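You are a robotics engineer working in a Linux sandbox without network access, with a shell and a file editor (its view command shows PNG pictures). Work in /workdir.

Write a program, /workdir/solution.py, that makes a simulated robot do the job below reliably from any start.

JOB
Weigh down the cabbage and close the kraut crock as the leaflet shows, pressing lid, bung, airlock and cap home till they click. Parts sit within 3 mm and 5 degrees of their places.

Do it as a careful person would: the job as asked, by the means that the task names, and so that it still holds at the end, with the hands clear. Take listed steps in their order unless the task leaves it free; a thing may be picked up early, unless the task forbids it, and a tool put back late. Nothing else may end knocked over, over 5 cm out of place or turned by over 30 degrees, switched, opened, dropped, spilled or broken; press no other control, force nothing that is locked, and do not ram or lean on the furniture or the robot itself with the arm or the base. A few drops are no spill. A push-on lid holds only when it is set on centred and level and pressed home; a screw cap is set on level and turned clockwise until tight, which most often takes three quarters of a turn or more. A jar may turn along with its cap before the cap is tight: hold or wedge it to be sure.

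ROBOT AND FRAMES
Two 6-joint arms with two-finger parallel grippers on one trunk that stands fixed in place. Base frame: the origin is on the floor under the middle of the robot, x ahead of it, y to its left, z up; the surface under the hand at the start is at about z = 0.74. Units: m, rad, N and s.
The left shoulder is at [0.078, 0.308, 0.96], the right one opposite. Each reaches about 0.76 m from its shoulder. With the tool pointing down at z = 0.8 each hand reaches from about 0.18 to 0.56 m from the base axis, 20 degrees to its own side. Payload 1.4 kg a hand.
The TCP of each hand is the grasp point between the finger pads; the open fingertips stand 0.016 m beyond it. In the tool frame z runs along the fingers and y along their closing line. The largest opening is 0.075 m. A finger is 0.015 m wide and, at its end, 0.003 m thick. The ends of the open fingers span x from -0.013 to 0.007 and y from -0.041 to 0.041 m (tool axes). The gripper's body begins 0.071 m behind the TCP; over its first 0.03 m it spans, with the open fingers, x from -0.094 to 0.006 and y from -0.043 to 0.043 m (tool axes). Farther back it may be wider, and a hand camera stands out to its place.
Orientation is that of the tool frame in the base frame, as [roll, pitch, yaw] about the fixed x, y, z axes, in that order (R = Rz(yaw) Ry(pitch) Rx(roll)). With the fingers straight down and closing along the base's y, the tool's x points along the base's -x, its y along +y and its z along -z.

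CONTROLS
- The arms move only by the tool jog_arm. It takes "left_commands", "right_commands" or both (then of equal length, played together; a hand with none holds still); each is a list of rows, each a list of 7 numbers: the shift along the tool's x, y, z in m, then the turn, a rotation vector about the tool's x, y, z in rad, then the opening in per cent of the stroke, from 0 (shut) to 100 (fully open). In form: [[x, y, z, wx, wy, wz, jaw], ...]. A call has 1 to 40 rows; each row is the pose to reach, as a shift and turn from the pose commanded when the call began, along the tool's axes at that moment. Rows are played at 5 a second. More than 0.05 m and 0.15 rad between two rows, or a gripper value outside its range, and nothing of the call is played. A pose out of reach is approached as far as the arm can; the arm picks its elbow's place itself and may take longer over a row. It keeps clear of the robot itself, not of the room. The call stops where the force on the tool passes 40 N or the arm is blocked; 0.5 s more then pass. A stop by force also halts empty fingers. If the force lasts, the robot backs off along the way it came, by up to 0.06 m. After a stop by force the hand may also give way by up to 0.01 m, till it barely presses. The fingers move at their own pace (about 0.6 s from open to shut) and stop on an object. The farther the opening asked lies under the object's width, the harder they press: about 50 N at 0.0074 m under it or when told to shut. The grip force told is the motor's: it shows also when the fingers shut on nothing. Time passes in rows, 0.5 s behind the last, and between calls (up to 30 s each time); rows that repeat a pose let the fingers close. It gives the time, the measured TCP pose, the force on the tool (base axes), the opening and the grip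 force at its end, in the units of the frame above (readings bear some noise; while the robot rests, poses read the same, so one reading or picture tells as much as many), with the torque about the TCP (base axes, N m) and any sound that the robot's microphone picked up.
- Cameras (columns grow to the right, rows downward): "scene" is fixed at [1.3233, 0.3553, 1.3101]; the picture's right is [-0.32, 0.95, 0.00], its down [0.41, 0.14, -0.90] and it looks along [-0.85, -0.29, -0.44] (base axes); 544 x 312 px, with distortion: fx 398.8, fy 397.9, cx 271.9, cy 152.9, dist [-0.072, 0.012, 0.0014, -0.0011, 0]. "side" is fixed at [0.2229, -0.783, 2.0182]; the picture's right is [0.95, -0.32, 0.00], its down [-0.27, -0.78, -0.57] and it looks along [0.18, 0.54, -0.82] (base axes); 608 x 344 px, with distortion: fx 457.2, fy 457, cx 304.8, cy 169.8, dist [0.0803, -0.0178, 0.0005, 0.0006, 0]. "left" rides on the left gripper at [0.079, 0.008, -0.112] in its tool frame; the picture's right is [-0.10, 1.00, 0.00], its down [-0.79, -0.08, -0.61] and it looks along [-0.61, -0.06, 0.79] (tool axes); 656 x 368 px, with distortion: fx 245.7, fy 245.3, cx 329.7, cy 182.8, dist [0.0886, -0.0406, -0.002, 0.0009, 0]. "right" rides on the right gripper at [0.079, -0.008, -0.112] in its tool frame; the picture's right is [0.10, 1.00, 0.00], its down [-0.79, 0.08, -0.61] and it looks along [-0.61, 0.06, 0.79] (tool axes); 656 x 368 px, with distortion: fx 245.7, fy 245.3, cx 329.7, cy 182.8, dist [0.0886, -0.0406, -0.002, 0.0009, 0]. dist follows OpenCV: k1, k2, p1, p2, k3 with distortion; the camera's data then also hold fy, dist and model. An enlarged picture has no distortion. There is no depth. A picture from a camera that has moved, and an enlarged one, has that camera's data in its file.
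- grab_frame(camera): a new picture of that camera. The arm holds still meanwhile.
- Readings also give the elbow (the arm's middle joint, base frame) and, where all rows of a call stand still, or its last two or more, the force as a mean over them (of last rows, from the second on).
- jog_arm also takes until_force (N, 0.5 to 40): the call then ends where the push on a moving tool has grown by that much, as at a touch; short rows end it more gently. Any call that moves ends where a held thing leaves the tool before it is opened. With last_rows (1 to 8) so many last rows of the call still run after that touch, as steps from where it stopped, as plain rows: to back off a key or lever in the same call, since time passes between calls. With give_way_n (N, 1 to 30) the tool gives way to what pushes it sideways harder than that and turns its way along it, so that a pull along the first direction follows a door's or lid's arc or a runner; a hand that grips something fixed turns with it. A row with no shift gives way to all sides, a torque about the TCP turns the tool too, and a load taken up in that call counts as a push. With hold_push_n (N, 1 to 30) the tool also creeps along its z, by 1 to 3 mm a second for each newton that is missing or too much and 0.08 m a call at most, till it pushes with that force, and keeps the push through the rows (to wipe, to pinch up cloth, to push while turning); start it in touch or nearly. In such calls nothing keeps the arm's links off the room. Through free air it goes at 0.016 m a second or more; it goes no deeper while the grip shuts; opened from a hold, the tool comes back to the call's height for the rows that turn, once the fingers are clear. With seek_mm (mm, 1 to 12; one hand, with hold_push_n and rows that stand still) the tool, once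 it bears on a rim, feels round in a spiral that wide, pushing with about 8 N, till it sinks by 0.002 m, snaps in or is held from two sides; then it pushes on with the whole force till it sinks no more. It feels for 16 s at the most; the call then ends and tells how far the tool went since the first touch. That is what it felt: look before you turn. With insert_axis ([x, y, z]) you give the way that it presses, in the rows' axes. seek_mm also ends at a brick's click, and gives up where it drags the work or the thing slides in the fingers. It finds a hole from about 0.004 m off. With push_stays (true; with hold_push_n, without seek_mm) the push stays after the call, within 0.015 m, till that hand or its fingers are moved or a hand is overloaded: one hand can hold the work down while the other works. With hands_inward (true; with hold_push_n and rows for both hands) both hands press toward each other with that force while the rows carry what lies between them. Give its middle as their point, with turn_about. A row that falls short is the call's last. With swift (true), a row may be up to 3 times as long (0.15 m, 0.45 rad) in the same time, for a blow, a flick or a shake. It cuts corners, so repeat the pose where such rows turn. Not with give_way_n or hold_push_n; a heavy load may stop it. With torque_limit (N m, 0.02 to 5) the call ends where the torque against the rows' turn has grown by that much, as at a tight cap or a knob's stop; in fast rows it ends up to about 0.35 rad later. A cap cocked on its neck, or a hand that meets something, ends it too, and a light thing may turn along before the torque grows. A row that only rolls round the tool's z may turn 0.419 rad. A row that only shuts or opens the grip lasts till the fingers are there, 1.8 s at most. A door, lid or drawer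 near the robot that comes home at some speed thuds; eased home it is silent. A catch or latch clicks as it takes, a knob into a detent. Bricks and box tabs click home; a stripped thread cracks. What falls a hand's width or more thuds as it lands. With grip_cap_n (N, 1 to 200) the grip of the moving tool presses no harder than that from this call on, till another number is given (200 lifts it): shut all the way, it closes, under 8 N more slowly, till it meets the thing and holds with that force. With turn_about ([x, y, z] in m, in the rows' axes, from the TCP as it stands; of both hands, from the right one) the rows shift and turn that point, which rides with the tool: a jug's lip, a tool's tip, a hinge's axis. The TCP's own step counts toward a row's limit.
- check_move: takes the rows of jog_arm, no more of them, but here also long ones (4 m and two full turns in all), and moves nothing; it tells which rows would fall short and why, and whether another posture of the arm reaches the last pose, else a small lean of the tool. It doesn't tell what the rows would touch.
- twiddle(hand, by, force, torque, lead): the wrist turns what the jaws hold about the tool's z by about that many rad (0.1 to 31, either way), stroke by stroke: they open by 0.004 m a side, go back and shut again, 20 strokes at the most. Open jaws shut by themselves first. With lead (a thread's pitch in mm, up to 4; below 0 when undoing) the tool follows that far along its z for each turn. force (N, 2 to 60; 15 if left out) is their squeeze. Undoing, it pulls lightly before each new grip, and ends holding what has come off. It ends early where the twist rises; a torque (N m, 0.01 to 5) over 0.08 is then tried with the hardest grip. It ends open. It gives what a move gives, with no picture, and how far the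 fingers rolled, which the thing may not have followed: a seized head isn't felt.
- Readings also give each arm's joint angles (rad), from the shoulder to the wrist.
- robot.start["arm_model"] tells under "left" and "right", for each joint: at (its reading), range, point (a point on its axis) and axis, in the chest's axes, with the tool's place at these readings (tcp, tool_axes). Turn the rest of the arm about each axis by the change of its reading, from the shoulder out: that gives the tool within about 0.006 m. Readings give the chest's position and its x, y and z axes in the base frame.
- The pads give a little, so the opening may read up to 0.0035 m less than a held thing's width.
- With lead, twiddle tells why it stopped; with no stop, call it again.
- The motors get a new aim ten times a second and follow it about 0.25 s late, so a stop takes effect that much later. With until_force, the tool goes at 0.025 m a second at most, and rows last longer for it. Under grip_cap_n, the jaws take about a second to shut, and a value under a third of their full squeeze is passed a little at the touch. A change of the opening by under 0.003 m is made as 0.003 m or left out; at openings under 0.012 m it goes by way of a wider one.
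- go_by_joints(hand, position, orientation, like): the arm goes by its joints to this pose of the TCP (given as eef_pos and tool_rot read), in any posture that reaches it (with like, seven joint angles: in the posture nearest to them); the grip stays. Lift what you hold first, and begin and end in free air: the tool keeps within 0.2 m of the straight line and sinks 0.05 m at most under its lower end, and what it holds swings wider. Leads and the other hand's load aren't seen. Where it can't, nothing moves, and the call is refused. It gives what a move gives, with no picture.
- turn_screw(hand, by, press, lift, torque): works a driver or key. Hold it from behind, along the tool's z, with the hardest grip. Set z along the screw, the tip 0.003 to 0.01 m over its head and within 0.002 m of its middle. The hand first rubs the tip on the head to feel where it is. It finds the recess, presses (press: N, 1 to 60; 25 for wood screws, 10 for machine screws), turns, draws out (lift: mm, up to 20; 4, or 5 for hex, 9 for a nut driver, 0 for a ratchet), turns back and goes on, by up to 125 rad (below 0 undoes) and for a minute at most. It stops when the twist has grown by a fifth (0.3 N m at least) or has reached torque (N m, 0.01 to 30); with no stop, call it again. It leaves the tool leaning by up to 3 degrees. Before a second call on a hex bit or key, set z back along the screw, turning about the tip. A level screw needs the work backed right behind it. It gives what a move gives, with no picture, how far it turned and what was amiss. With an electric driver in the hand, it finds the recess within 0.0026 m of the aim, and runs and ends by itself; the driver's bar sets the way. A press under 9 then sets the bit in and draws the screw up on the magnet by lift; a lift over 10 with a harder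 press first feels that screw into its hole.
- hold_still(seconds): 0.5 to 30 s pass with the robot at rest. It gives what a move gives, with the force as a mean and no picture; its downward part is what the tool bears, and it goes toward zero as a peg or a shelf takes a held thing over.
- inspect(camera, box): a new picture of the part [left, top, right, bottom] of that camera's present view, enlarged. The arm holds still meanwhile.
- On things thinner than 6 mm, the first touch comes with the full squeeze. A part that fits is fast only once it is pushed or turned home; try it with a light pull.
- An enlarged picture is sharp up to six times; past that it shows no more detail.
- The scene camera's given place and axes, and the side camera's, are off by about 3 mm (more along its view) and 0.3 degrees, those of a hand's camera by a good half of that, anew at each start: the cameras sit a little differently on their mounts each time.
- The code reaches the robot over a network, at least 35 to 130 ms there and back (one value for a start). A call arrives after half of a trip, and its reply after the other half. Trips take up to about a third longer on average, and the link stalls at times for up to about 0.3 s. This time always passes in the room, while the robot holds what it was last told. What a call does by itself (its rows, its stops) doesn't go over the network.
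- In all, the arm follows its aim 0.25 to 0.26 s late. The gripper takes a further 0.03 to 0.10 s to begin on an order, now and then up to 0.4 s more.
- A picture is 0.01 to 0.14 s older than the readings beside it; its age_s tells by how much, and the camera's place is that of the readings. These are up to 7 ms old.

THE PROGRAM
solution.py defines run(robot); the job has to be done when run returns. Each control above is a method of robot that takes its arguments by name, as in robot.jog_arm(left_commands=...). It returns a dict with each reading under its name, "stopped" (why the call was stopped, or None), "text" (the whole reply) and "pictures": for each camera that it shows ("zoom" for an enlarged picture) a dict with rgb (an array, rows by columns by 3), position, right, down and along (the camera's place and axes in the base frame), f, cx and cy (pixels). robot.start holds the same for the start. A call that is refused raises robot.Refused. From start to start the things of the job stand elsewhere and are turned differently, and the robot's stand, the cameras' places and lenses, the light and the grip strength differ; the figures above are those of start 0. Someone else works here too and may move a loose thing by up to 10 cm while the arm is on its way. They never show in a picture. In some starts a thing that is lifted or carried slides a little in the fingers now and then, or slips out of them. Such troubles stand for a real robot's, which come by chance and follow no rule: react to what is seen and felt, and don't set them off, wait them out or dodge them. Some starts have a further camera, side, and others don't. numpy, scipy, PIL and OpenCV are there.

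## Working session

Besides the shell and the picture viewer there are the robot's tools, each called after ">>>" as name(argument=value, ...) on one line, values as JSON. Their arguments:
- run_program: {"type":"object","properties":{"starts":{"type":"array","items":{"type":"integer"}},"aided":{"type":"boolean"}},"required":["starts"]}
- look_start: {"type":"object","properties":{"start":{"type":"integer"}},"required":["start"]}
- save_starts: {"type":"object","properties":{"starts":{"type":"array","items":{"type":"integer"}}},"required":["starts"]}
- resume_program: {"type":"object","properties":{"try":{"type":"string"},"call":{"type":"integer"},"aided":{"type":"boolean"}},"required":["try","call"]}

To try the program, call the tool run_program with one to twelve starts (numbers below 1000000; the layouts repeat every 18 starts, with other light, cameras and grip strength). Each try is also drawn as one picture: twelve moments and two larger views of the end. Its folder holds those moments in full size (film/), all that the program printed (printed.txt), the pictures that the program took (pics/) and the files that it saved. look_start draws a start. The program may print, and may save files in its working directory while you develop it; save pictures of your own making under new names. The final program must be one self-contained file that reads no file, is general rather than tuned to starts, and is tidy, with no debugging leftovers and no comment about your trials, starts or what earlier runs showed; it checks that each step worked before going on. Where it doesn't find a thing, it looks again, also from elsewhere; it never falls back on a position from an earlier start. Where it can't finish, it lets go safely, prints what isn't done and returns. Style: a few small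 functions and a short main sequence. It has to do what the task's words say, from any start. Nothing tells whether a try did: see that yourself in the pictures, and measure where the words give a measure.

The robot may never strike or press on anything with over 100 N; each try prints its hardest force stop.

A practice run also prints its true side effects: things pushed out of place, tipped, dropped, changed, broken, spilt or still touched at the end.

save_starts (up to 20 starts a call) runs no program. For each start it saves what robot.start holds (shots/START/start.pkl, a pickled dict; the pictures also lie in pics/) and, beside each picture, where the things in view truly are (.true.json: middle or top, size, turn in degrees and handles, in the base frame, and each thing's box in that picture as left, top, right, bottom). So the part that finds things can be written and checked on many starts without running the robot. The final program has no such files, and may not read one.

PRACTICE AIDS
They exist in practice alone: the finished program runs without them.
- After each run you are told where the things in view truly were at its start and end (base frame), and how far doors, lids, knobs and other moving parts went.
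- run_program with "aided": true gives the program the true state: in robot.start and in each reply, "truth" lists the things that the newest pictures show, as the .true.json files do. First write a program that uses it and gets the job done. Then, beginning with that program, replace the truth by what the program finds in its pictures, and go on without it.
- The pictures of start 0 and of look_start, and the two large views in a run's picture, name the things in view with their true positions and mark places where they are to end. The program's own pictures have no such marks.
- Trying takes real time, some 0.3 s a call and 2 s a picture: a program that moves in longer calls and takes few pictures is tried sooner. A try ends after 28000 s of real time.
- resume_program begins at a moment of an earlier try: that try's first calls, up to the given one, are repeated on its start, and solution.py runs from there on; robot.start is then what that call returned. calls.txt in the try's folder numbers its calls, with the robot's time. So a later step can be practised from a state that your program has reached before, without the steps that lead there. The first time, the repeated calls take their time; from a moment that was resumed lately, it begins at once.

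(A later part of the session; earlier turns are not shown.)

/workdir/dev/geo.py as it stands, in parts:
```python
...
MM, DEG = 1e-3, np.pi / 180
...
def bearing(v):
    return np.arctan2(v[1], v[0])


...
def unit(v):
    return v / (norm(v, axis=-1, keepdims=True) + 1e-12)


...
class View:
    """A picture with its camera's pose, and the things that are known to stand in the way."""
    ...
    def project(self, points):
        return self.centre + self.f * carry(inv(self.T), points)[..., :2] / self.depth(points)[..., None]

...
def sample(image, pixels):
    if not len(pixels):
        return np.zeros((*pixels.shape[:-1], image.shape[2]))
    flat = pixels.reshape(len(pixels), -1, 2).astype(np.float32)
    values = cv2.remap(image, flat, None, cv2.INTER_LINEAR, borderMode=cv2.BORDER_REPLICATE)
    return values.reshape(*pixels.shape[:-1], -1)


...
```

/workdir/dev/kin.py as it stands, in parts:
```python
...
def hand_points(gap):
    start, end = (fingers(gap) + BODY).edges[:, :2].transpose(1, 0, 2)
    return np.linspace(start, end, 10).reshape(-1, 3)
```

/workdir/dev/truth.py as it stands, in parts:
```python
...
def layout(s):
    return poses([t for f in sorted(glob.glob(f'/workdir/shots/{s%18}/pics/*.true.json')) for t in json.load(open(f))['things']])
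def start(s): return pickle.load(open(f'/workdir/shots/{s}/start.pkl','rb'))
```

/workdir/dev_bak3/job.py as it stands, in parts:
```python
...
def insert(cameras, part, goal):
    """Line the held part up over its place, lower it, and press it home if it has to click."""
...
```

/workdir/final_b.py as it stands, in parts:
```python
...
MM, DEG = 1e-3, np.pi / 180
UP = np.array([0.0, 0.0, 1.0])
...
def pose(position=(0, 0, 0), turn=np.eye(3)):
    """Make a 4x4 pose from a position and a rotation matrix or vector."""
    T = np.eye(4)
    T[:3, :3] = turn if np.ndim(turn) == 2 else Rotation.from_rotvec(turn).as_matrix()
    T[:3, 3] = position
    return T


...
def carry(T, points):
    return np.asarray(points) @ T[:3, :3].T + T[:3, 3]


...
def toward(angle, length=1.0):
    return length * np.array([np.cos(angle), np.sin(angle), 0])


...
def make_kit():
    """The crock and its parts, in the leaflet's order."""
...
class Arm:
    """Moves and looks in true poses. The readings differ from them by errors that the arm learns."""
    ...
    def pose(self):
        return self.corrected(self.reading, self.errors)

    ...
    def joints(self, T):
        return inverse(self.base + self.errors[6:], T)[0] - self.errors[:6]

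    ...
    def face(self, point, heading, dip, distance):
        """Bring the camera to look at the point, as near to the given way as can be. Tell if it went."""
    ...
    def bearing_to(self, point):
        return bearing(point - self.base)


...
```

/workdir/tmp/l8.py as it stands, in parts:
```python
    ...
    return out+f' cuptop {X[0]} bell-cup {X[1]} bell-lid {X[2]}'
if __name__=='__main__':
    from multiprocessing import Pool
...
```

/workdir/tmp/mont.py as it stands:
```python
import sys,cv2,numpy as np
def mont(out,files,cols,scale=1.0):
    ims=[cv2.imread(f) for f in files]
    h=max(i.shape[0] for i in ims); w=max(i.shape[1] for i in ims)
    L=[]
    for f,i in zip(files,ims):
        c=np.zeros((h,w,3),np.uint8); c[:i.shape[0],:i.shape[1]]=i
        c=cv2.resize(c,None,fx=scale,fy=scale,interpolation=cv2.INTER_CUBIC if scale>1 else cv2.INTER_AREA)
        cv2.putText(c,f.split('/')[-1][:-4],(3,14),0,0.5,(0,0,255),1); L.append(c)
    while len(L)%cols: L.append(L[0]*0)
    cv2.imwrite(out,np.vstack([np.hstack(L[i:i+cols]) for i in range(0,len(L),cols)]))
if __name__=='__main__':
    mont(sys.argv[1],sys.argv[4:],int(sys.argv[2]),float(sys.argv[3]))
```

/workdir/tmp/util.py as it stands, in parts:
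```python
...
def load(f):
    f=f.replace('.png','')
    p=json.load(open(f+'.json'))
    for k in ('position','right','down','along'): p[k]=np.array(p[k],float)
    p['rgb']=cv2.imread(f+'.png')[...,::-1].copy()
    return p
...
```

```bash
cd /workdir && cat dev/kin.py dev/arm.py dev/devlog.py dev/head.txt build.py dev/truth.py dev/dbg.py
```

```text
from geo import *


# ---------------------------------------------------------------- the arm's geometry

UPPER_ARM, FOREARM, ELBOW_BEND, WRIST = 0.264, 0.25225, 0.2402, 0.074
TOOL = np.array([0.044, 0.0, 0.1663])
LOW, HIGH = np.array([[-2.5, -1.53, 0.035, -1.535, -1.535, -2.05], [2.5, 2.05, 3.05, 1.535, 1.535, 2.05]])
COMPLIANCE = np.array([0.004, 0.004, 0.0057, 0.095, 0.095, 0.095])      # rad for each N m
SPLAY = 0.17 * MM                                                       # of the tool outward, for each N it bears
BODY = (prism((box(-94, 8, -45, 45), -95), (box(-94, 8, -45, 45), -55))
        + prism((box(-95, -10, -35, 35), -250), (box(-95, -10, -35, 35), -95))
        + prism((box(0, 112, -22, 22), -125), (box(0, 92, -22, 22), -100)))


def forward(base, q):
    """The tool's pose for the joint angles: swing, shoulder, elbow, wrist pitch, wrist yaw, roll."""
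    elbow = spin(2, q[0], base) @ spin(1, q[1], (0.02, 0, 0)) @ spin(1, q[2] - ELBOW_BEND, (0, 0, UPPER_ARM))
    wrist = elbow @ spin(1, q[3] + ELBOW_BEND, (0, 0, FOREARM)) @ spin(0, q[4], (0, 0, WRIST))
    return wrist @ spin(2, q[5]) @ pose(TOOL)


def inverse(base, T):
    """The joint angles for a pose of the tool, and their smallest margin (rad, below 0 out of reach)."""
    wrist = carry(T, -TOOL) - base
    swing = bearing(wrist)
    R = (spin(2, -swing) @ T)[:3, :3]
    pitch = np.arctan2(R[0, 2], R[2, 2]) % (2 * np.pi)
    out, up = norm(wrist[:2]) - 0.02 - WRIST * np.sin(pitch), wrist[2] - WRIST * np.cos(pitch)
    cosine = (out ** 2 + up ** 2 - UPPER_ARM ** 2 - FOREARM ** 2) / (2 * UPPER_ARM * FOREARM)
    bend = np.arccos(np.clip(cosine, -1, 1))
    shoulder = np.arctan2(out, up) - np.arctan2(FOREARM * np.sin(bend), UPPER_ARM + FOREARM * np.cos(bend))
    q = np.array([swing, shoulder, bend + ELBOW_BEND, pitch - shoulder - bend - ELBOW_BEND,
                  -np.arcsin(R[1, 2]), np.arctan2(R[1, 0], R[1, 1])])
    return q, min(*(q - LOW), *(HIGH - q), 1 - cosine if cosine > 1 else bend / 3)


def loaded(base, T, force):
    """The pose to command so that the soft joints press straight down with the force (N) at T."""
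    q = inverse(base, T)[0]
    levers = np.array([forward(base, q + 1e-4 * axis)[2, 3] - T[2, 3] for axis in np.eye(6)]) / 1e-4
    return pose(toward(q[0], -force * SPLAY)) @ forward(base, q - force * levers * COMPLIANCE)


def aimed(heading, tilt, position=(0, 0, 0)):
    """The tool with its closing line level, pointing down and by the tilt toward the heading."""
    return spin(2, heading, position) @ spin(1, np.pi - tilt)


@lru_cache(maxsize=8)
def hand_points(gap):
    start, end = (fingers(gap) + BODY).edges[:, :2].transpose(1, 0, 2)
    return np.linspace(start, end, 10).reshape(-1, 3)
from kin import *
from find import *


# ---------------------------------------------------------------- an arm with its camera

class Trouble(Exception):
    """A step didn't work."""


def enlarge(robot, camera, T, points):
    """Take a picture of that part of a camera's view which holds the points. T is the camera's pose."""
    whole = robot.start['pictures'][camera]
    size = np.array(whole['rgb'].shape[1::-1])
    local = carry(inv(T), points)
    pixels = np.clip(whole['f'] * local[:, :2] / local[:, 2:].clip(0.01) + (whole['cx'], whole['cy']), 0, size)
    half = np.clip(max((np.ptp(pixels, axis=0) + 16) / size), 1 / 6, 1) * size / 2
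    middle = np.clip((pixels.min(0) + pixels.max(0)) / 2, half, size - half)
    frame = [int(x) for x in (*(middle - half), *(middle + half))]
    return robot.inspect(camera=camera, box=frame)['pictures']['zoom']


class Arm:
    """Moves and looks in true poses. The readings differ from them by errors that the arm learns."""

    def __init__(self, robot, side, kit):
        self.robot, self.side, self.kit = robot, side, kit
        self.base = np.add(robot.start['chest position'], [*robot.start['arm_model'][side]['point'][0][:2], 0])
        self.errors = np.zeros(9)                  # of the six joints and of the base's place
        self.jaw, self.load, self.grip, self.clicked = 100, None, None, False
        self.note(robot.start)
        self.aim = self.reading
        self.told_mount = self.mount = inv(self.reading) @ View(robot.start['pictures'][side]).T

    def note(self, reply):
        turn = Rotation.from_euler('xyz', reply[self.side + '_tool_rot']).as_matrix()
        self.reading, self.gap = pose(reply[self.side + '_eef_pos'], turn), reply[self.side + '_finger_gap']
        self.clicked |= any(sound in reply.get('heard', '') for sound in ('snap', 'click'))
        return reply

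    def corrected(self, reading, errors):
        return forward(self.base + errors[6:], inverse(self.base, reading)[0] + errors[:6])

    @property
    def pose(self):
        return self.corrected(self.reading, self.errors)

    @property
    def held(self):
        return self.pose @ inv(self.grip)

    def holds(self):
        return bool(self.load) and self.gap > 0.6 * self.load.width * MM

    def joints(self, T):
        return inverse(self.base + self.errors[6:], T)[0] - self.errors[:6]

    def margin(self, T):
        q, margin = inverse(self.base + self.errors[6:], T)
        return min(margin, inverse(self.base, forward(self.base, q - self.errors[:6]))[1])

    def within_reach(self, T):
        """The pose, drawn toward the shoulder and bent at the joints as far as it takes to reach it."""
        for by in np.arange(0, 0.2, 0.005):
            q = self.joints(pose(toward(bearing(self.base - T[:3, 3]), by)) @ T)
            if q[2] > ELBOW_BEND + 0.2:
                break
        return self.corrected(forward(self.base, q.clip(LOW + 0.06, HIGH - 0.06)), self.errors)

    def clearance(self, T):
        """The room that the hand and its load have at this pose, to the parts and to the arm's own shoulder."""
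        points = carry(T, hand_points(self.gap))
        if self.load:
            points = np.vstack([points, carry(T @ inv(self.grip), self.load.shape.edges[::3, 0])])
        return min(clearance(points, self.others(self.load)), norm(points - self.base, axis=1).min() - 0.04)

    def others(self, part):
        return [other for other in self.kit if other.pose is not None and other is not part]

    def jog(self, shifts, **options):
        rows = [[*S[:3, 3].tolist(), *turn_of(S).tolist(), self.jaw] for S in shifts]
        return self.note(self.robot.jog_arm(**{self.side + '_commands': rows}, **options))

    def follow(self, path, step=0.035, onward=False):
        """Move through the poses, by at most a step a row. Onward from the last aim, no lag is made up for."""
        way = [self.aim if onward else self.reading]
        for T in path:
            way += between(way[-1], forward(self.base, self.joints(T)), step, 0.13)
        start, way, self.aim = way[0], way[1:] + way[-1:], way[-1]
        for first in range(0, len(way), 36):
            rows = between(start, way[first], 0.045, 0.14) + way[first + 1:first + 36]
            reply = self.jog([inv(start) @ T for T in rows[:40]])
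            start = self.reading
            if reply['stopped'] or norm((self.reading - rows[-1])[:3, 3]) > 0.04:
                raise Trouble(f"the {self.side} arm {reply['stopped'] or 'fell short'}")

    def settle(self, goal, within=1.2):
        """Go to a pose, and correct by the readings till the soft joints leave the tool within so many mm of it."""
        self.follow([goal], step=0.01)
        for _ in range(5):
            miss = (self.pose - goal)[:3, 3]
            if norm(miss * (1, 1, 0.7)) < within * MM:
                break
            self.follow([pose(0.3 * miss) @ goal])
        log(' settle', _, (self.pose - goal)[:3, 3] / MM)

    def press(self, most):
        """Press straight down, harder and harder till it clicks or the force (N) is reached, and ease off."""
        start = aim = self.aim
        for force in (*np.arange(5, most + 1, 3), 0):
            if self.clicked and force:
                continue
            new = loaded(self.base, start, force)
            reply = self.jog([inv(aim) @ T for T in between(aim, new, 0.015, 0.08) + [new] * 2])
            aim = self.reading if reply['stopped'] else new
            log(' press', force, reply[self.side + '_contact_force'], (self.reading - start)[:3, 3] / MM, turn_of(self.reading @ inv(start)) / DEG, self.gap / MM, reply.get('heard', ''), reply['stopped'] or '')
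            if reply['stopped']:
                break

    def travel(self, goal):
        """Go up, across and down to the goal, high enough to pass over everything."""
        start = self.pose
        for height in np.arange(min(start[2, 3], goal[2, 3]), 1.2, 0.02):
            up, down = ([self.within_reach(raised(T, max(height - T[2, 3], 0) * k / 3)) for k in (1, 2, 3)]
                        for T in (start, goal))
            first, last = self.joints(up[-1]), self.joints(down[-1])
            across = [self.corrected(forward(self.base, q), self.errors)
                      for q in np.linspace(first, last, int(abs(last - first).max() / 0.1) + 2)]
            if min(map(self.clearance, across)) > 0.025:
                break
        path = [T for T, U in zip(up + across + down[::-1], [start] + up + across + down[::-1]) if norm(T - U) > MM]
        self.follow(path + [goal])

    def face(self, point, heading, dip, distance):
        """Bring the camera to look at the point, as near to the given way as can be. Tell if it went."""
        def cost(option):
            return abs(option[0]) + abs(option[1]) + 0.7 * abs(option[2]) + 250 * option[3]
        options = product(range(-75, 76, 15), (0, -10, -20, 10), (0, -15, 15, -30, 30), (0, 0.04, 0.08, 0.14, 0.22))
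        for turn, steeper, aside, farther in sorted(options, key=cost):
            down = dip + steeper * DEG
            eye = point - (distance + farther) * (toward(heading + turn * DEG, np.cos(down)) - np.sin(down) * UP)
            T = aimed(heading + (turn + aside) * DEG, 69 * DEG - down, eye) @ pose(-self.mount[:3, 3])
            if T[2, 3] > TABLE + 0.11 and self.margin(T) > 0.15 and self.clearance(T) > 0.055:
                self.travel(T)
                return True
        return False

    def look(self, points):
        """Take a picture of the points with the hand's camera."""
        view = View(enlarge(self.robot, self.side, self.pose @ self.mount, points))
        self.reading = view.T @ inv(self.told_mount)
        view.T, view.blockers = self.pose @ self.mount, [fingers(self.gap).at(self.pose)]
        return view

    def park(self):
        """Draw the hand back to its own side."""
        crock = self.kit[0].pose
        outward = (0 if crock is None else self.bearing_to(crock[:3, 3])) + np.sign(self.base[1]) * 70 * DEG
        rest = aimed(outward, 10 * DEG, self.base + toward(outward, 0.28) + 0.07 * UP)
        if apart(self.pose, rest) > 0.02:
            self.travel(rest)
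        self.jaw = 0 if self.load else 100

    def set_jaw(self, gap, **options):
        """Open or shut the fingers to a gap (m)."""
        self.jaw = float(np.clip(gap / 0.075 * 100, 0, 100))
        self.jog([pose()] * 2, **options)

    def bearing_to(self, point):
        return bearing(point - self.base)
import sys, builtins, time, pickle
sys.path.insert(0,'/workdir/tmp')
import numpy as np, cv2
np.set_printoptions(precision=1,suppress=True,linewidth=220)
N=[0]; CALL=[0]; SHOW=[True]
def log(*a):
    with open('log.txt','a') as f: print(f'[{CALL[0]}]',*[f'{x:.3f}' if isinstance(x,(float,np.floating)) and abs(x)<1 else f'{x:.1f}' if isinstance(x,(float,np.floating)) else x for x in a],file=f)
def show(view,*shapes,**info):
    if not SHOW[0]: return
    geo=sys.modules.get('geo') or builtins.GEO
    N[0]+=1
    im=view.rgb.copy()
    for sh in shapes:
        P,D,W=geo.contour(sh,view,260)
        for (u,v),w in zip(view.project(P),W): cv2.circle(im,(int(u*8),int(v*8)),9,(255,0,255) if w>=1 else (0,255,255),-1,cv2.LINE_AA,3)
    with open('views.pkl','ab') as fh: pickle.dump(dict(call=CALL[0],n=N[0],T=view.T,f=view.f,centre=view.centre,jpg=cv2.imencode('.jpg',view.rgb,[cv2.IMWRITE_JPEG_QUALITY,97])[1],info=info),fh)
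    cv2.imwrite(f'v{getattr(view,"call",CALL[0]):03d}_{N[0]:03d}.jpg',im[...,::-1],[cv2.IMWRITE_JPEG_QUALITY,88])
builtins.log, builtins.show = log, show
class Counted:
    def __init__(self,robot,first=0): self.r=robot; self.start=robot.start; self.Refused=robot.Refused; CALL[0]=first
    def __getattr__(self,k):
        f=getattr(self.r,k)
        def g(**kw):
            CALL[0]+=1
            o=f(**kw)
            if isinstance(o,dict) and 'truth' in o and o['truth']: builtins.TRUTH=o['truth']
            if k not in('inspect','grab_frame','check_move'):
                with open('replies.txt','a') as fh: print(f'[{CALL[0]}]',k,{a:(b if 'commands' not in a else len(b)) for a,b in kw.items()},'\n',o['text'],file=fh)
                with open('moves.pkl','ab') as fh: pickle.dump((CALL[0],k,kw,{a:b for a,b in o.items() if a not in('pictures','truth')}),fh)
            return o
        return g

ARMS=[]
def watch(arms): ARMS[:]=arms
builtins.watch=watch
def checkpoint(name):
    arms=ARMS
    state=dict(call=CALL[0],kit=[(p.pose,p.fitted,p.origin) for p in arms[0].kit],arms=[{k:(v if k!='load' else (arms[0].kit.index(v) if v else None)) for k,v in a.__dict__.items() if k not in('robot','kit')} for a in arms])
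    pickle.dump(state,open(f'cp_{CALL[0]}.pkl','wb')); log('checkpoint',name)
def restore(robot,kit,Arm,path,first):
    state=pickle.load(open(path,'rb')); CALL[0]=state['call']; arms=[]
    for p,(T,f,o) in zip(kit,state['kit']): p.pose,p.fitted,p.origin=T,f,o
    for d in state['arms']:
        a=Arm.__new__(Arm); a.__dict__.update(d); a.robot,a.kit=robot,kit; a.load=None if d['load'] is None else kit[d['load']]; arms.append(a)
    robot.start=first; watch(arms)
    for a in arms: a.clicked=False
    return arms
builtins.checkpoint=checkpoint
"""Weigh down the cabbage and close the kraut crock.

In the leaflet's order: plate, two stones, lid, bung, airlock cup, bell, cap. Each part is found by
laying a model of its edges on the pictures, lined up with its place by the hands' cameras, and
lowered. Lid, bung, cup and cap are pressed till they click.
"""
"""python3 build.py dev|final|resume RUN CALL : joins dev/*.py into solution.py"""
import re, sys, ast
mode = sys.argv[1]
text = open('/workdir/dev/head.txt').read()
for name in 'geo parts find kin arm calib plan job'.split():
    s = open(f'/workdir/dev/{name}.py').read()
    s = re.sub(r'^from (geo|parts|find|kin|arm|calib|plan) import \*\n', '', s, flags=re.M)
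    text += ('' if name == 'geo' else '\n\n') + s.lstrip('\n')
if mode == 'final':
    drop = set()
    for node in ast.walk(ast.parse(text)):
        if isinstance(node, ast.Expr) and isinstance(node.value, ast.Call) and getattr(node.value.func, 'id', '') in ('log', 'show', 'checkpoint', 'watch'):
            drop |= set(range(node.lineno, node.end_lineno + 1))
    text = ''.join(l for i, l in enumerate(text.splitlines(True), 1) if i not in drop and '#dev' not in l)
    ast.parse(text)
    assert not re.search(r'(?<![\w.])(log|show|checkpoint|watch)\(', text.replace('log(red', '').replace('log(blue', ''))
else:
    text += '''

import sys, types, builtins, traceback
sys.path.insert(0, '/workdir/dev')
import devlog
builtins.GEO = types.SimpleNamespace(contour=contour)
job_run = run
def run(robot):
    robot = devlog.Counted(robot)
'''
    if mode == 'dev':
        text += '    job_run(robot)\n'
    else:
        d, call = sys.argv[2], sys.argv[3]
        text += f'''    import truth
    kit = make_kit()
    arms = devlog.restore(robot, kit, Arm, '/workdir/runs/{d}/cp_{call}.pkl', truth.start({int(d.split('start')[1])}))
    kit[0].fitted = True
    try:
        {sys.argv[4] if sys.argv[4:] else 'pass'}
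        assemble(arms)
    except Trouble as e: print('stopped', e)
    for arm in arms: withdraw(arm)
'''
open('/workdir/solution.py', 'w').write(text)
print(len(text.splitlines()), 'lines')
import json,glob,pickle,numpy as np
from geo import *
NAMES={'kraut crock':'crock','brine plate':'plate','stone weight':'stone','airlock bell':'bell','crock lid':'lid','bung':'bung','airlock cup':'cup','dust cap':'cap'}
def poses(things):
    out={}
    for t in things:
        k=NAMES.get(t['name'])
        if not k: continue
        T=pose([*t['centre'][:2],t['foot_top_z'][0]],[0,0,t['yaw']*DEG])
        if k=='stone':
            T=T@pose([0,-0.0315,0])
            if 'stone' in out and abs(out['stone']-T).max()>0.01: k='stone2'
        out[k]=T
    return out
def layout(s):
    return poses([t for f in sorted(glob.glob(f'/workdir/shots/{s%18}/pics/*.true.json')) for t in json.load(open(f))['things']])
def start(s): return pickle.load(open(f'/workdir/shots/{s}/start.pkl','rb'))
import sys; sys.path.insert(0,'/workdir/tmp'); sys.path.insert(0,'/workdir/dev')
from util import *
import cv2, numpy as np
np.set_printoptions(precision=2,suppress=True,linewidth=200)
def undist(p):
    if 'dist' not in p: return p
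    K=np.array([[p['f'],0,p['cx']-.5],[0,p['fy'],p['cy']-.5],[0,0,1]]); K2=K.copy(); K2[1,1]=p['f']
    q=dict(p); q['rgb']=cv2.undistort(p['rgb'],K,np.array(p['dist']),None,K2); q.pop('dist'); q.pop('fy'); return q
def overlay(G,view,shapes,scale=1,im=None,col=(255,0,255),count=300):
    if im is None: im=cv2.resize(view.rgb,None,fx=scale,fy=scale,interpolation=cv2.INTER_CUBIC)
    for s in shapes:
        P,D,W=G.contour(s,view,count)
        for (u,v),w in zip(view.project(P),W):
            x,y=int(round((u+.5)*scale-.5)),int(round((v+.5)*scale-.5))
            cv2.rectangle(im,(x,y),(x+(scale>1),y+(scale>1)),col if w>=1 else (0,255,255),-1)
    return im
```

```bash
cd /workdir && ls runs | tail -30; ls runs/*/label.pkl | wc -l; ls shots; grep -h "label" runs/*/log.txt | tail -5; cat shots/17/pics/000_scene.true.json | python3 -c "
import json,sys
d=json.load(sys.stdin)
for t in d['things']: print({k:v for k,v in t.items() if k not in('box',)})"
```

```text
035_start25
035_start7
036_start1008
036_start3010
036_start4003
036_start70
036_start73
036_start87
036_start89
036_start97
037_start20005
037_start20016
037_start20019
037_start20020
037_start20021
037_start20022
037_start20026
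037_start20028
037_start20030
037_start20031
037_start20032
037_start20033
038_start20005
038_start20016
038_start20019
038_start20022
038_start20030
038_start20032
038_start20033
038_start73
65
0
1
10
11
12
13
14
15
16
17
2
3
4
5
6
63
7
75
8
9
[35] label 260 33.1
[37] label 404 19.6
[35] label 257 32.9
[35] label 443 -0.002
[35] label 359 33.0
{'name': 'kraut crock', 'centre': [0.554, -0.057, 0.82], 'size': [0.152, 0.152, 0.16], 'yaw': 103.0, 'tilt': 0, 'foot_top_z': [0.74, 0.9]}
{'name': 'brine plate', 'centre': [0.629, 0.173, 0.762], 'size': [0.126, 0.126, 0.036], 'yaw': -89.0, 'tilt': 0, 'foot_top_z': [0.744, 0.78]}
{'name': 'stone weight', 'centre': [0.474, 0.257, 0.761], 'size': [0.122, 0.06, 0.034], 'yaw': 1.0, 'tilt': 0, 'foot_top_z': [0.744, 0.778]}
{'name': 'stone weight', 'centre': [0.475, 0.147, 0.761], 'size': [0.122, 0.06, 0.034], 'yaw': 1.0, 'tilt': 0, 'foot_top_z': [0.744, 0.778]}
{'name': 'airlock bell', 'centre': [0.536, -0.387, 0.767], 'size': [0.023, 0.023, 0.047], 'yaw': 144.0, 'tilt': 0, 'foot_top_z': [0.744, 0.791]}
{'name': 'crock lid', 'centre': [0.639, -0.311, 0.762], 'size': [0.156, 0.156, 0.036], 'yaw': -88.0, 'tilt': 0, 'foot_top_z': [0.744, 0.78]}
{'name': 'bung', 'centre': [0.506, -0.251, 0.758], 'size': [0.032, 0.032, 0.028], 'yaw': -88.0, 'tilt': 0, 'foot_top_z': [0.744, 0.772]}
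{'name': 'airlock cup', 'centre': [0.499, -0.321, 0.783], 'size': [0.036, 0.036, 0.078], 'yaw': -88.0, 'tilt': 0, 'foot_top_z': [0.744, 0.822]}
{'name': 'dust cap', 'centre': [0.559, -0.444, 0.752], 'size': [0.043, 0.043, 0.016], 'yaw': -88.0, 'tilt': 0, 'foot_top_z': [0.744, 0.759]}
{'name': 'airlock parts tray', 'centre': [0.575, -0.343, 0.751], 'size': [0.29, 0.34, 0.022], 'yaw': -88.0, 'tilt': 0, 'foot_top_z': [0.74, 0.762]}
{'name': 'crock weights tray', 'centre': [0.559, 0.212, 0.747], 'size': [0.29, 0.34, 0.014], 'yaw': -89.0, 'tilt': 0, 'foot_top_z': [0.74, 0.754]}
```

```bash
cd /workdir && cat > tmp/lab1.py <<'EOF'
import sys,glob,pickle,re,os
sys.path.insert(0,'/workdir/dev')
import numpy as np, truth
from geo import *
for s in range(18):
    L=truth.layout(s); c=L['crock']
    st=truth.start(s)
    cams={k:v['position'] for k,v in st['pictures'].items() if k in('scene','side')}
    yaw=np.degrees(bearing(c[:3,0]))
    print(s, np.round(c[:2,3],3), round(yaw,1), {k:round(float(np.degrees(bearing(np.array(p)-c[:3,3])))) for k,p in cams.items()})
for f in sorted(glob.glob('/workdir/runs/*/log.txt')):
    m=re.findall(r'label (\S+) (\S+)',open(f).read())
    s=int(f.split('start')[1].split('/')[0])
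    if m and f>'/workdir/runs/030':
        c=truth.layout(s)['crock']; yaw=np.degrees(bearing(c[:3,0]))
        print(f.split('/')[3], s%18, m[-1], round((float(m[-1][0])-yaw+90)%180-90,1), os.path.exists(f.replace('log.txt','label.pkl')))
EOF
python3 tmp/lab1.py
```

```text
0 [0.554 0.012] -135.0 {'scene': 24, 'side': -113}
1 [ 0.521 -0.032] -1.0 {'scene': -125, 'side': -119}
2 [0.556 0.025] 87.0 {'scene': -51, 'side': 120}
3 [0.54  0.022] 37.0 {'scene': -104, 'side': -120}
4 [ 0.56  -0.014] 51.0 {'scene': -53, 'side': -109}
5 [ 0.542 -0.011] 180.0 {'scene': -100, 'side': -109}
6 [0.555 0.009] -99.0 {'scene': 43, 'side': 109}
7 [0.336 0.447] 0.0 {'scene': 165, 'side': -171}
8 [ 0.532 -0.029] -108.0 {'scene': 116, 'side': -119}
9 [0.537 0.055] -137.0 {'scene': -48, 'side': 113}
10 [0.531 0.061] 57.0 {'scene': 124, 'side': -109}
11 [0.588 0.078] -38.0 {'scene': 56, 'side': -117}
12 [ 0.523 -0.034] -112.0 {'scene': 126, 'side': -129}
13 [0.554 0.035] -164.0 {'scene': 57, 'side': -113}
14 [0.608 0.06 ] 44.0 {'scene': 121, 'side': -118}
15 [0.561 0.084] 57.0 {'scene': 53, 'side': -128}
16 [0.56  0.047] -103.0 {'scene': -112, 'side': 131}
17 [ 0.554 -0.057] 103.0 {'scene': -131, 'side': 113}
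031_start80 8 ('252', '32.8') 0.0 True
031_start81 9 ('222', '33.1') -1.0 True
031_start82 10 ('416', '21.3') -1.0 True
031_start83 11 ('322', '33.2') 0.0 True
031_start84 12 ('247', '33.0') -1.0 True
031_start85 13 ('196', '33.0') 0.0 True
031_start87 15 ('417', '12.7') 0.0 True
031_start89 17 ('103', '3.9') 0.0 True
031_start92 2 ('447', '2.9') 0.0 True
031_start93 3 ('396', '30.1') -1.0 True
031_start95 5 ('180', '32.7') 0.0 True
031_start96 6 ('261', '33.0') 0.0 True
033_start1008 0 ('224', '32.4') -1.0 True
033_start3010 4 ('410', '20.5') -1.0 True
033_start4003 7 ('361', '33.0') 1.0 True
036_start1008 0 ('224', '32.4') -1.0 True
036_start3010 4 ('410', '20.4') -1.0 True
036_start4003 7 ('361', '33.0') 1.0 True
036_start70 16 ('257', '32.9') 0.0 True
036_start73 1 ('359', '33.0') 0.0 True
036_start87 15 ('416', '12.8') -1.0 True
036_start89 17 ('102', '3.6') -1.0 True
036_start97 7 ('361', '33.2') 1.0 True
038_start20005 7 ('361', '33.2') 1.0 True
038_start20016 0 ('226', '33.0') 1.0 True
038_start20019 3 ('396', '24.3') -1.0 True
038_start20022 6 ('260', '33.1') -1.0 True
038_start20030 14 ('404', '19.6') 0.0 True
038_start20032 16 ('257', '32.9') 0.0 True
038_start20033 17 ('443', '-0.002') -20.0 True
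038_start73 1 ('359', '33.0') 0.0 True
```

```bash
cd /workdir && cat > tmp/lab2.py <<'EOF'
import sys,pickle
sys.path.insert(0,'/workdir/dev')
import numpy as np, cv2, truth
from geo import *
d=sys.argv[1]
C,V=pickle.load(open(f'/workdir/runs/{d}/label.pkl','rb'))
ims=[]
for v in V:
    im=cv2.imdecode(v['jpg'],1)[...,::-1].copy()
    im=cv2.resize(im,(400,int(400*im.shape[0]/im.shape[1])))
    im=cv2.copyMakeBorder(im,0,max(0,230-im.shape[0]),0,0,0)[:230]
    e=v['T'][:3,3]-C[:3,3]
    cv2.putText(im,f'{np.degrees(bearing(e)):.0f} r{norm(e[:2]):.2f} z{e[2]:.2f}',(3,14),0,0.5,(0,0,255),1)
    ims.append(im)
while len(ims)%4: ims.append(ims[0]*0)
cv2.imwrite('/workdir/tmp/lab.png',np.vstack([np.hstack(ims[i:i+4]) for i in range(0,len(ims),4)]))
EOF
python3 tmp/lab2.py 038_start20033
```

```text
(no output)
```

View /workdir/tmp/lab.png

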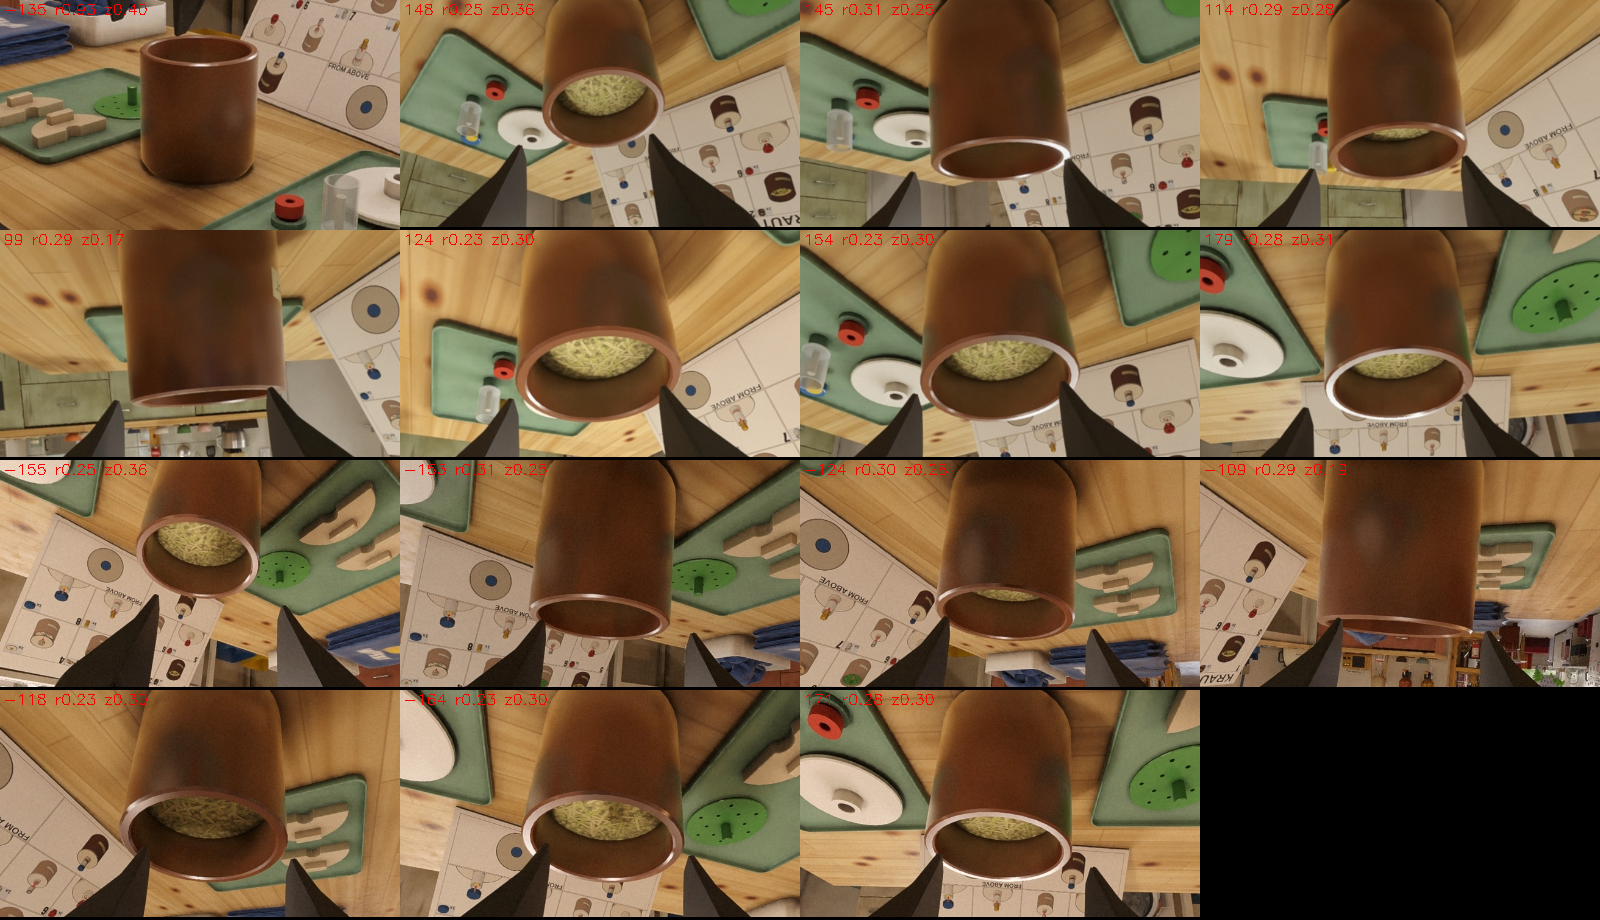

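```bash
cd /workdir && python3 tmp/mont.py tmp/m.png 4 0.8 shots/17/pics/000_scene.png shots/17/pics/000_side.png shots/2/pics/000_scene.png shots/2/pics/000_side.png shots/15/pics/000_scene.png shots/15/pics/000_side.png shots/7/pics/000_scene.png shots/7/pics/000_side.png shots/4/pics/000_scene.png shots/4/pics/000_side.png shots/14/pics/000_scene.png shots/14/pics/000_side.png; python3 tmp/lab2.py 031_start92; ls tmp/*.py | tr '\n' ' '
```

```text
tmp/brief.py tmp/f1.py tmp/f2.py tmp/f3.py tmp/fitshape.py tmp/l1.py tmp/l2.py tmp/l3.py tmp/l4.py tmp/l5.py tmp/l6.py tmp/l7.py tmp/l8.py tmp/lab1.py tmp/lab2.py tmp/looks_tail.py tmp/mont.py tmp/mv.py tmp/t1.py tmp/t2.py tmp/t3.py tmp/t4.py tmp/t5.py tmp/t6.py tmp/t7.py tmp/t8.py tmp/u1.py tmp/u2.py tmp/u3.py tmp/u4.py tmp/u5.py tmp/util.py tmp/w1.py tmp/x1.py tmp/x2.py tmp/x3.py tmp/y1.py tmp/y2.py tmp/y3.py tmp/z1.py tmp/z2.py tmp/z3.py tmp/z4.py tmp/z5.py tmp/z6.py 
```

View /workdir/tmp/m.png

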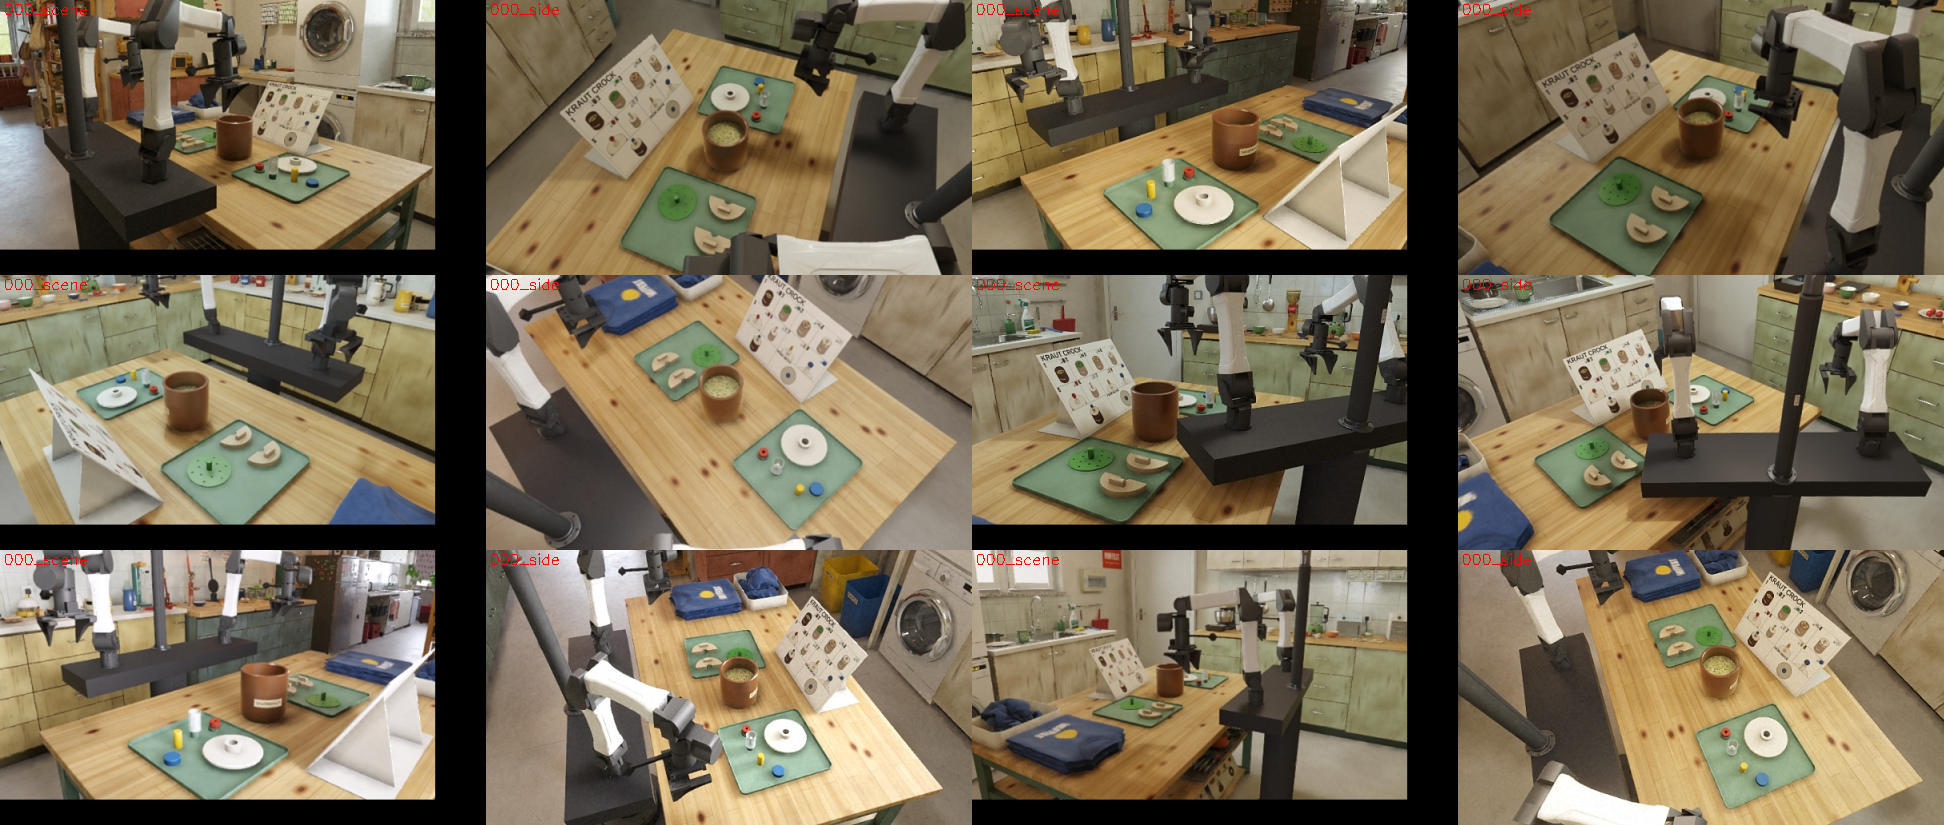

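View /workdir/tmp/lab.png

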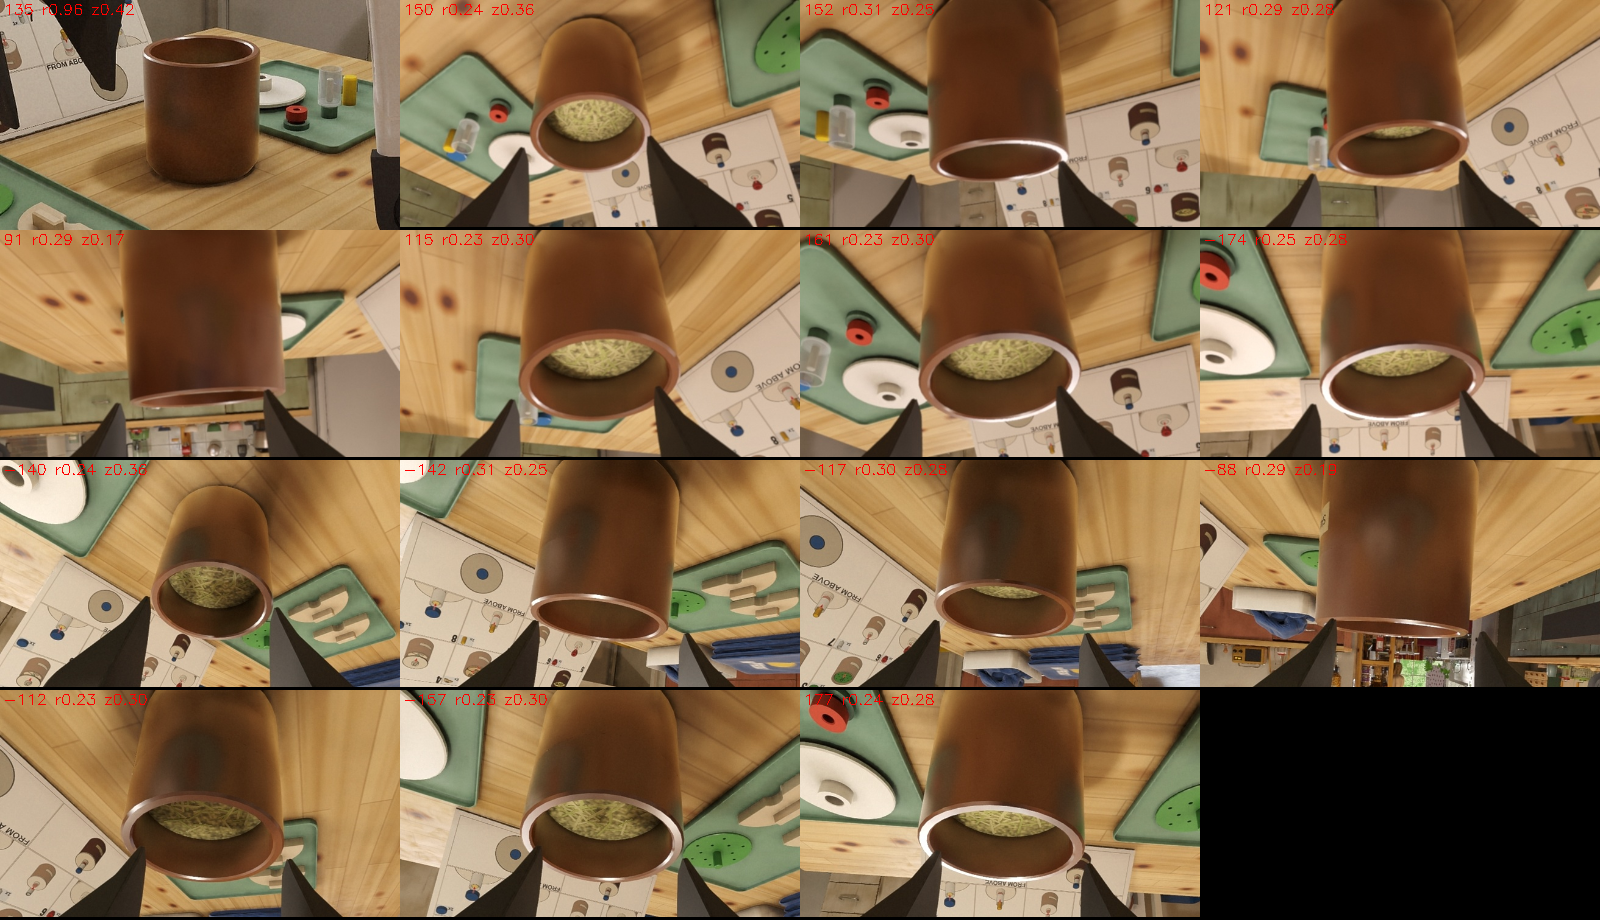

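```bash
cd /workdir && cat > tmp/lab3.py <<'EOF'
import sys,types,builtins
sys.path.insert(0,'/workdir/dev')
builtins.log=builtins.show=lambda *a,**k:None
import truth
from job import *
np.set_printoptions(precision=2,suppress=True,linewidth=200)
for turn,dip,dist in ((-115,35,0.25),(-120,45,0.25),(-130,50,0.25),(-105,30,0.22)):
  print(turn,dip,dist)
  for s in (17,2,14,11,7,1):
    kit=make_kit(); kit[0].pose=pose(truth.layout(s)['crock'][:3,3]); crock=kit[0]
    rob=types.SimpleNamespace(start=truth.start(s))
    out=[]
    for side in('left','right'):
        arm=Arm(rob,side,kit); got=[]
        arm.travel=lambda T:got.append(T)
        middle=carry(crock.pose,0.08*UP)
        ok=arm.face(middle,arm.bearing_to(middle)+np.sign(arm.base[1])*turn*DEG,dip*DEG,dist)
        if ok:
            e=(got[0]@arm.mount)[:3,3]-crock.pose[:3,3]; b=bearing(crock.pose[:3,3])
            ahead=(carry(got[0],hand_points(0.075))-crock.pose[:3,3])@toward(b)
            out.append(f'{side} bearing {(np.degrees(bearing(e)-b)+180)%360-180:.0f} r {norm(e[:2]):.2f} z {e[2]:.2f} ahead {ahead.max():.2f} q {arm.joints(got[0])[3:]}')
        else: out.append('none')
    print('  ',s,*out,sep=' | ')
EOF
python3 tmp/lab3.py
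```

```text
-115 35 0.25
   | 17 | left bearing 95 r 0.28 z 0.16 ahead 0.04 q [0.99 0.92 1.25] | right bearing -93 r 0.27 z 0.27 ahead 0.05 q [ 1.32 -0.57 -1.26]
   | 2 | left bearing 93 r 0.30 z 0.22 ahead 0.04 q [1.18 0.75 1.34] | right bearing -94 r 0.30 z 0.22 ahead 0.04 q [ 1.26 -0.75 -1.31]
   | 14 | left bearing 96 r 0.30 z 0.22 ahead 0.04 q [1.28 0.75 1.31] | right bearing -112 r 0.30 z 0.22 ahead -0.01 q [ 0.85 -0.63 -0.86]
   | 11 | left bearing 95 r 0.30 z 0.22 ahead 0.04 q [1.2  0.75 1.34] | right bearing -112 r 0.30 z 0.22 ahead -0.01 q [ 0.83 -0.64 -0.87]
   | 7 | left bearing 100 r 0.27 z 0.27 ahead 0.03 q [1.28 0.59 1.67] | none
   | 1 | left bearing 93 r 0.30 z 0.22 ahead 0.04 q [1.19 0.75 1.34] | right bearing -91 r 0.27 z 0.27 ahead 0.05 q [ 1.27 -0.57 -1.28]
-120 45 0.25
   | 17 | left bearing 105 r 0.27 z 0.27 ahead 0.02 q [1.23 0.51 0.99] | right bearing -103 r 0.23 z 0.31 ahead 0.03 q [ 1.36 -0.35 -0.96]
   | 2 | left bearing 103 r 0.27 z 0.27 ahead 0.02 q [1.09 0.52 1.02] | right bearing -104 r 0.27 z 0.27 ahead 0.02 q [ 1.17 -0.52 -1.  ]
   | 14 | left bearing 106 r 0.27 z 0.27 ahead 0.02 q [1.18 0.52 1.  ] | right bearing -107 r 0.30 z 0.22 ahead 0.00 q [ 1.04 -0.68 -0.99]
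   | 11 | left bearing 105 r 0.27 z 0.27 ahead 0.02 q [1.1  0.52 1.01] | right bearing -107 r 0.30 z 0.22 ahead 0.00 q [ 1.02 -0.68 -1.  ]
   | 7 | left bearing 65 r 0.23 z 0.31 ahead 0.16 q [1.38 0.42 1.45] | none
   | 1 | left bearing 103 r 0.27 z 0.27 ahead 0.02 q [1.09 0.52 1.02] | right bearing -101 r 0.23 z 0.31 ahead 0.03 q [ 1.3  -0.35 -0.96]
-130 50 0.25
   | 17 | none | right bearing -93 r 0.29 z 0.24 ahead 0.05 q [ 1.23 -0.66 -1.31]
   | 2 | left bearing 93 r 0.29 z 0.24 ahead 0.04 q [1.27 0.66 1.3 ] | none
   | 14 | none | none
   | 11 | left bearing 95 r 0.29 z 0.24 ahead 0.04 q [1.29 0.66 1.29] | none
   | 7 | left bearing 55 r 0.15 z 0.33 ahead 0.12 q [1.36 0.15 1.86] | none
   | 1 | left bearing 93 r 0.29 z 0.24 ahead 0.05 q [1.28 0.66 1.3 ] | right bearing -91 r 0.25 z 0.29 ahead 0.05 q [ 1.37 -0.48 -1.23]
-105 30 0.22
   | 17 | left bearing 105 r 0.28 z 0.18 ahead 0.01 q [0.7  0.76 0.98] | right bearing -88 r 0.28 z 0.18 ahead 0.06 q [ 1.19 -0.85 -1.46]
   | 2 | left bearing 88 r 0.28 z 0.18 ahead 0.06 q [1.23 0.85 1.44] | right bearing -89 r 0.30 z 0.13 ahead 0.05 q [ 1.23 -1.03 -1.5 ]
   | 14 | left bearing 91 r 0.30 z 0.13 ahead 0.05 q [1.25 1.03 1.49] | right bearing -107 r 0.28 z 0.18 ahead 0.01 q [ 0.81 -0.75 -0.93]
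   | 11 | left bearing 90 r 0.28 z 0.18 ahead 0.05 q [1.25 0.85 1.44] | right bearing -107 r 0.28 z 0.18 ahead 0.01 q [ 0.79 -0.75 -0.94]
   | 7 | left bearing 65 r 0.28 z 0.18 ahead 0.18 q [1.25 0.85 1.75] | right bearing -133 r 0.30 z 0.13 ahead -0.07 q [ 0.38 -0.63 -0.46]
   | 1 | left bearing 88 r 0.28 z 0.18 ahead 0.06 q [1.24 0.85 1.44] | right bearing -86 r 0.28 z 0.18 ahead 0.06 q [ 1.16 -0.85 -1.49]
```

```bash
cd /workdir && cat > tmp/lab4.py <<'EOF'
import sys,pickle
sys.path.insert(0,'/workdir/dev')
import numpy as np, cv2, truth
from geo import *
np.set_printoptions(precision=2,suppress=True,linewidth=220)
def load(d):
    C,V=pickle.load(open(f'/workdir/runs/{d}/label.pkl','rb')); out=[]
    for v in V:
        T=v['T']; out.append(View(dict(position=T[:3,3],right=T[:3,0],down=T[:3,1],along=T[:3,2],f=v['f'],cx=v['centre'][0]+.5,cy=v['centre'][1]+.5,rgb=cv2.imdecode(v['jpg'],1))))
    return C,out
if __name__=='__main__':
  rows=[]
  for d in sys.argv[1:]:
    C,V=load(d); s=int(d.split('start')[1]); yaw=np.degrees(bearing(truth.layout(s)['crock'][:3,0]))-90
    ang=np.arange(-90,90,0.25)*DEG; z=np.arange(100,35,-0.5)*MM
    P=C[:3,3]+0.076*np.array([toward(a) for a in ang])[None]+z[:,None,None]*UP
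    for v in V:
        b=np.degrees(bearing(v.T[:3,3]-C[:3,3]))
        if abs(b)<112:
            im=sample(v.rgb,v.project(P)).copy()
            out=np.array([toward(a) for a in ang]); facing=np.sum(out*unit(v.T[:3,3]-P[60]),1)
            im[-4:,facing<0]=0; im[-4:,(facing>0)&(facing<0.1)]=(255,0,0)
            for e in(-33,33):
                k=int((yaw+e+90)*4)
                if 0<=k<720: im[:15,k]=(0,255,255)
            im=np.ascontiguousarray(np.clip(im*1.6,0,255).astype(np.uint8)); cv2.putText(im,f'{d} {b:.0f}',(250,14),0,0.5,(255,255,255),1)
            rows.append(im)
  while len(rows)%2: rows.append(rows[0]*0)
  cv2.imwrite('/workdir/tmp/lab.png',np.vstack([np.hstack(rows[i:i+2]) for i in range(0,len(rows),2)])[...,::-1])
EOF
python3 tmp/lab4.py 038_start20033 036_start89 031_start89 031_start92 036_start87
```

```text
(no output)
```

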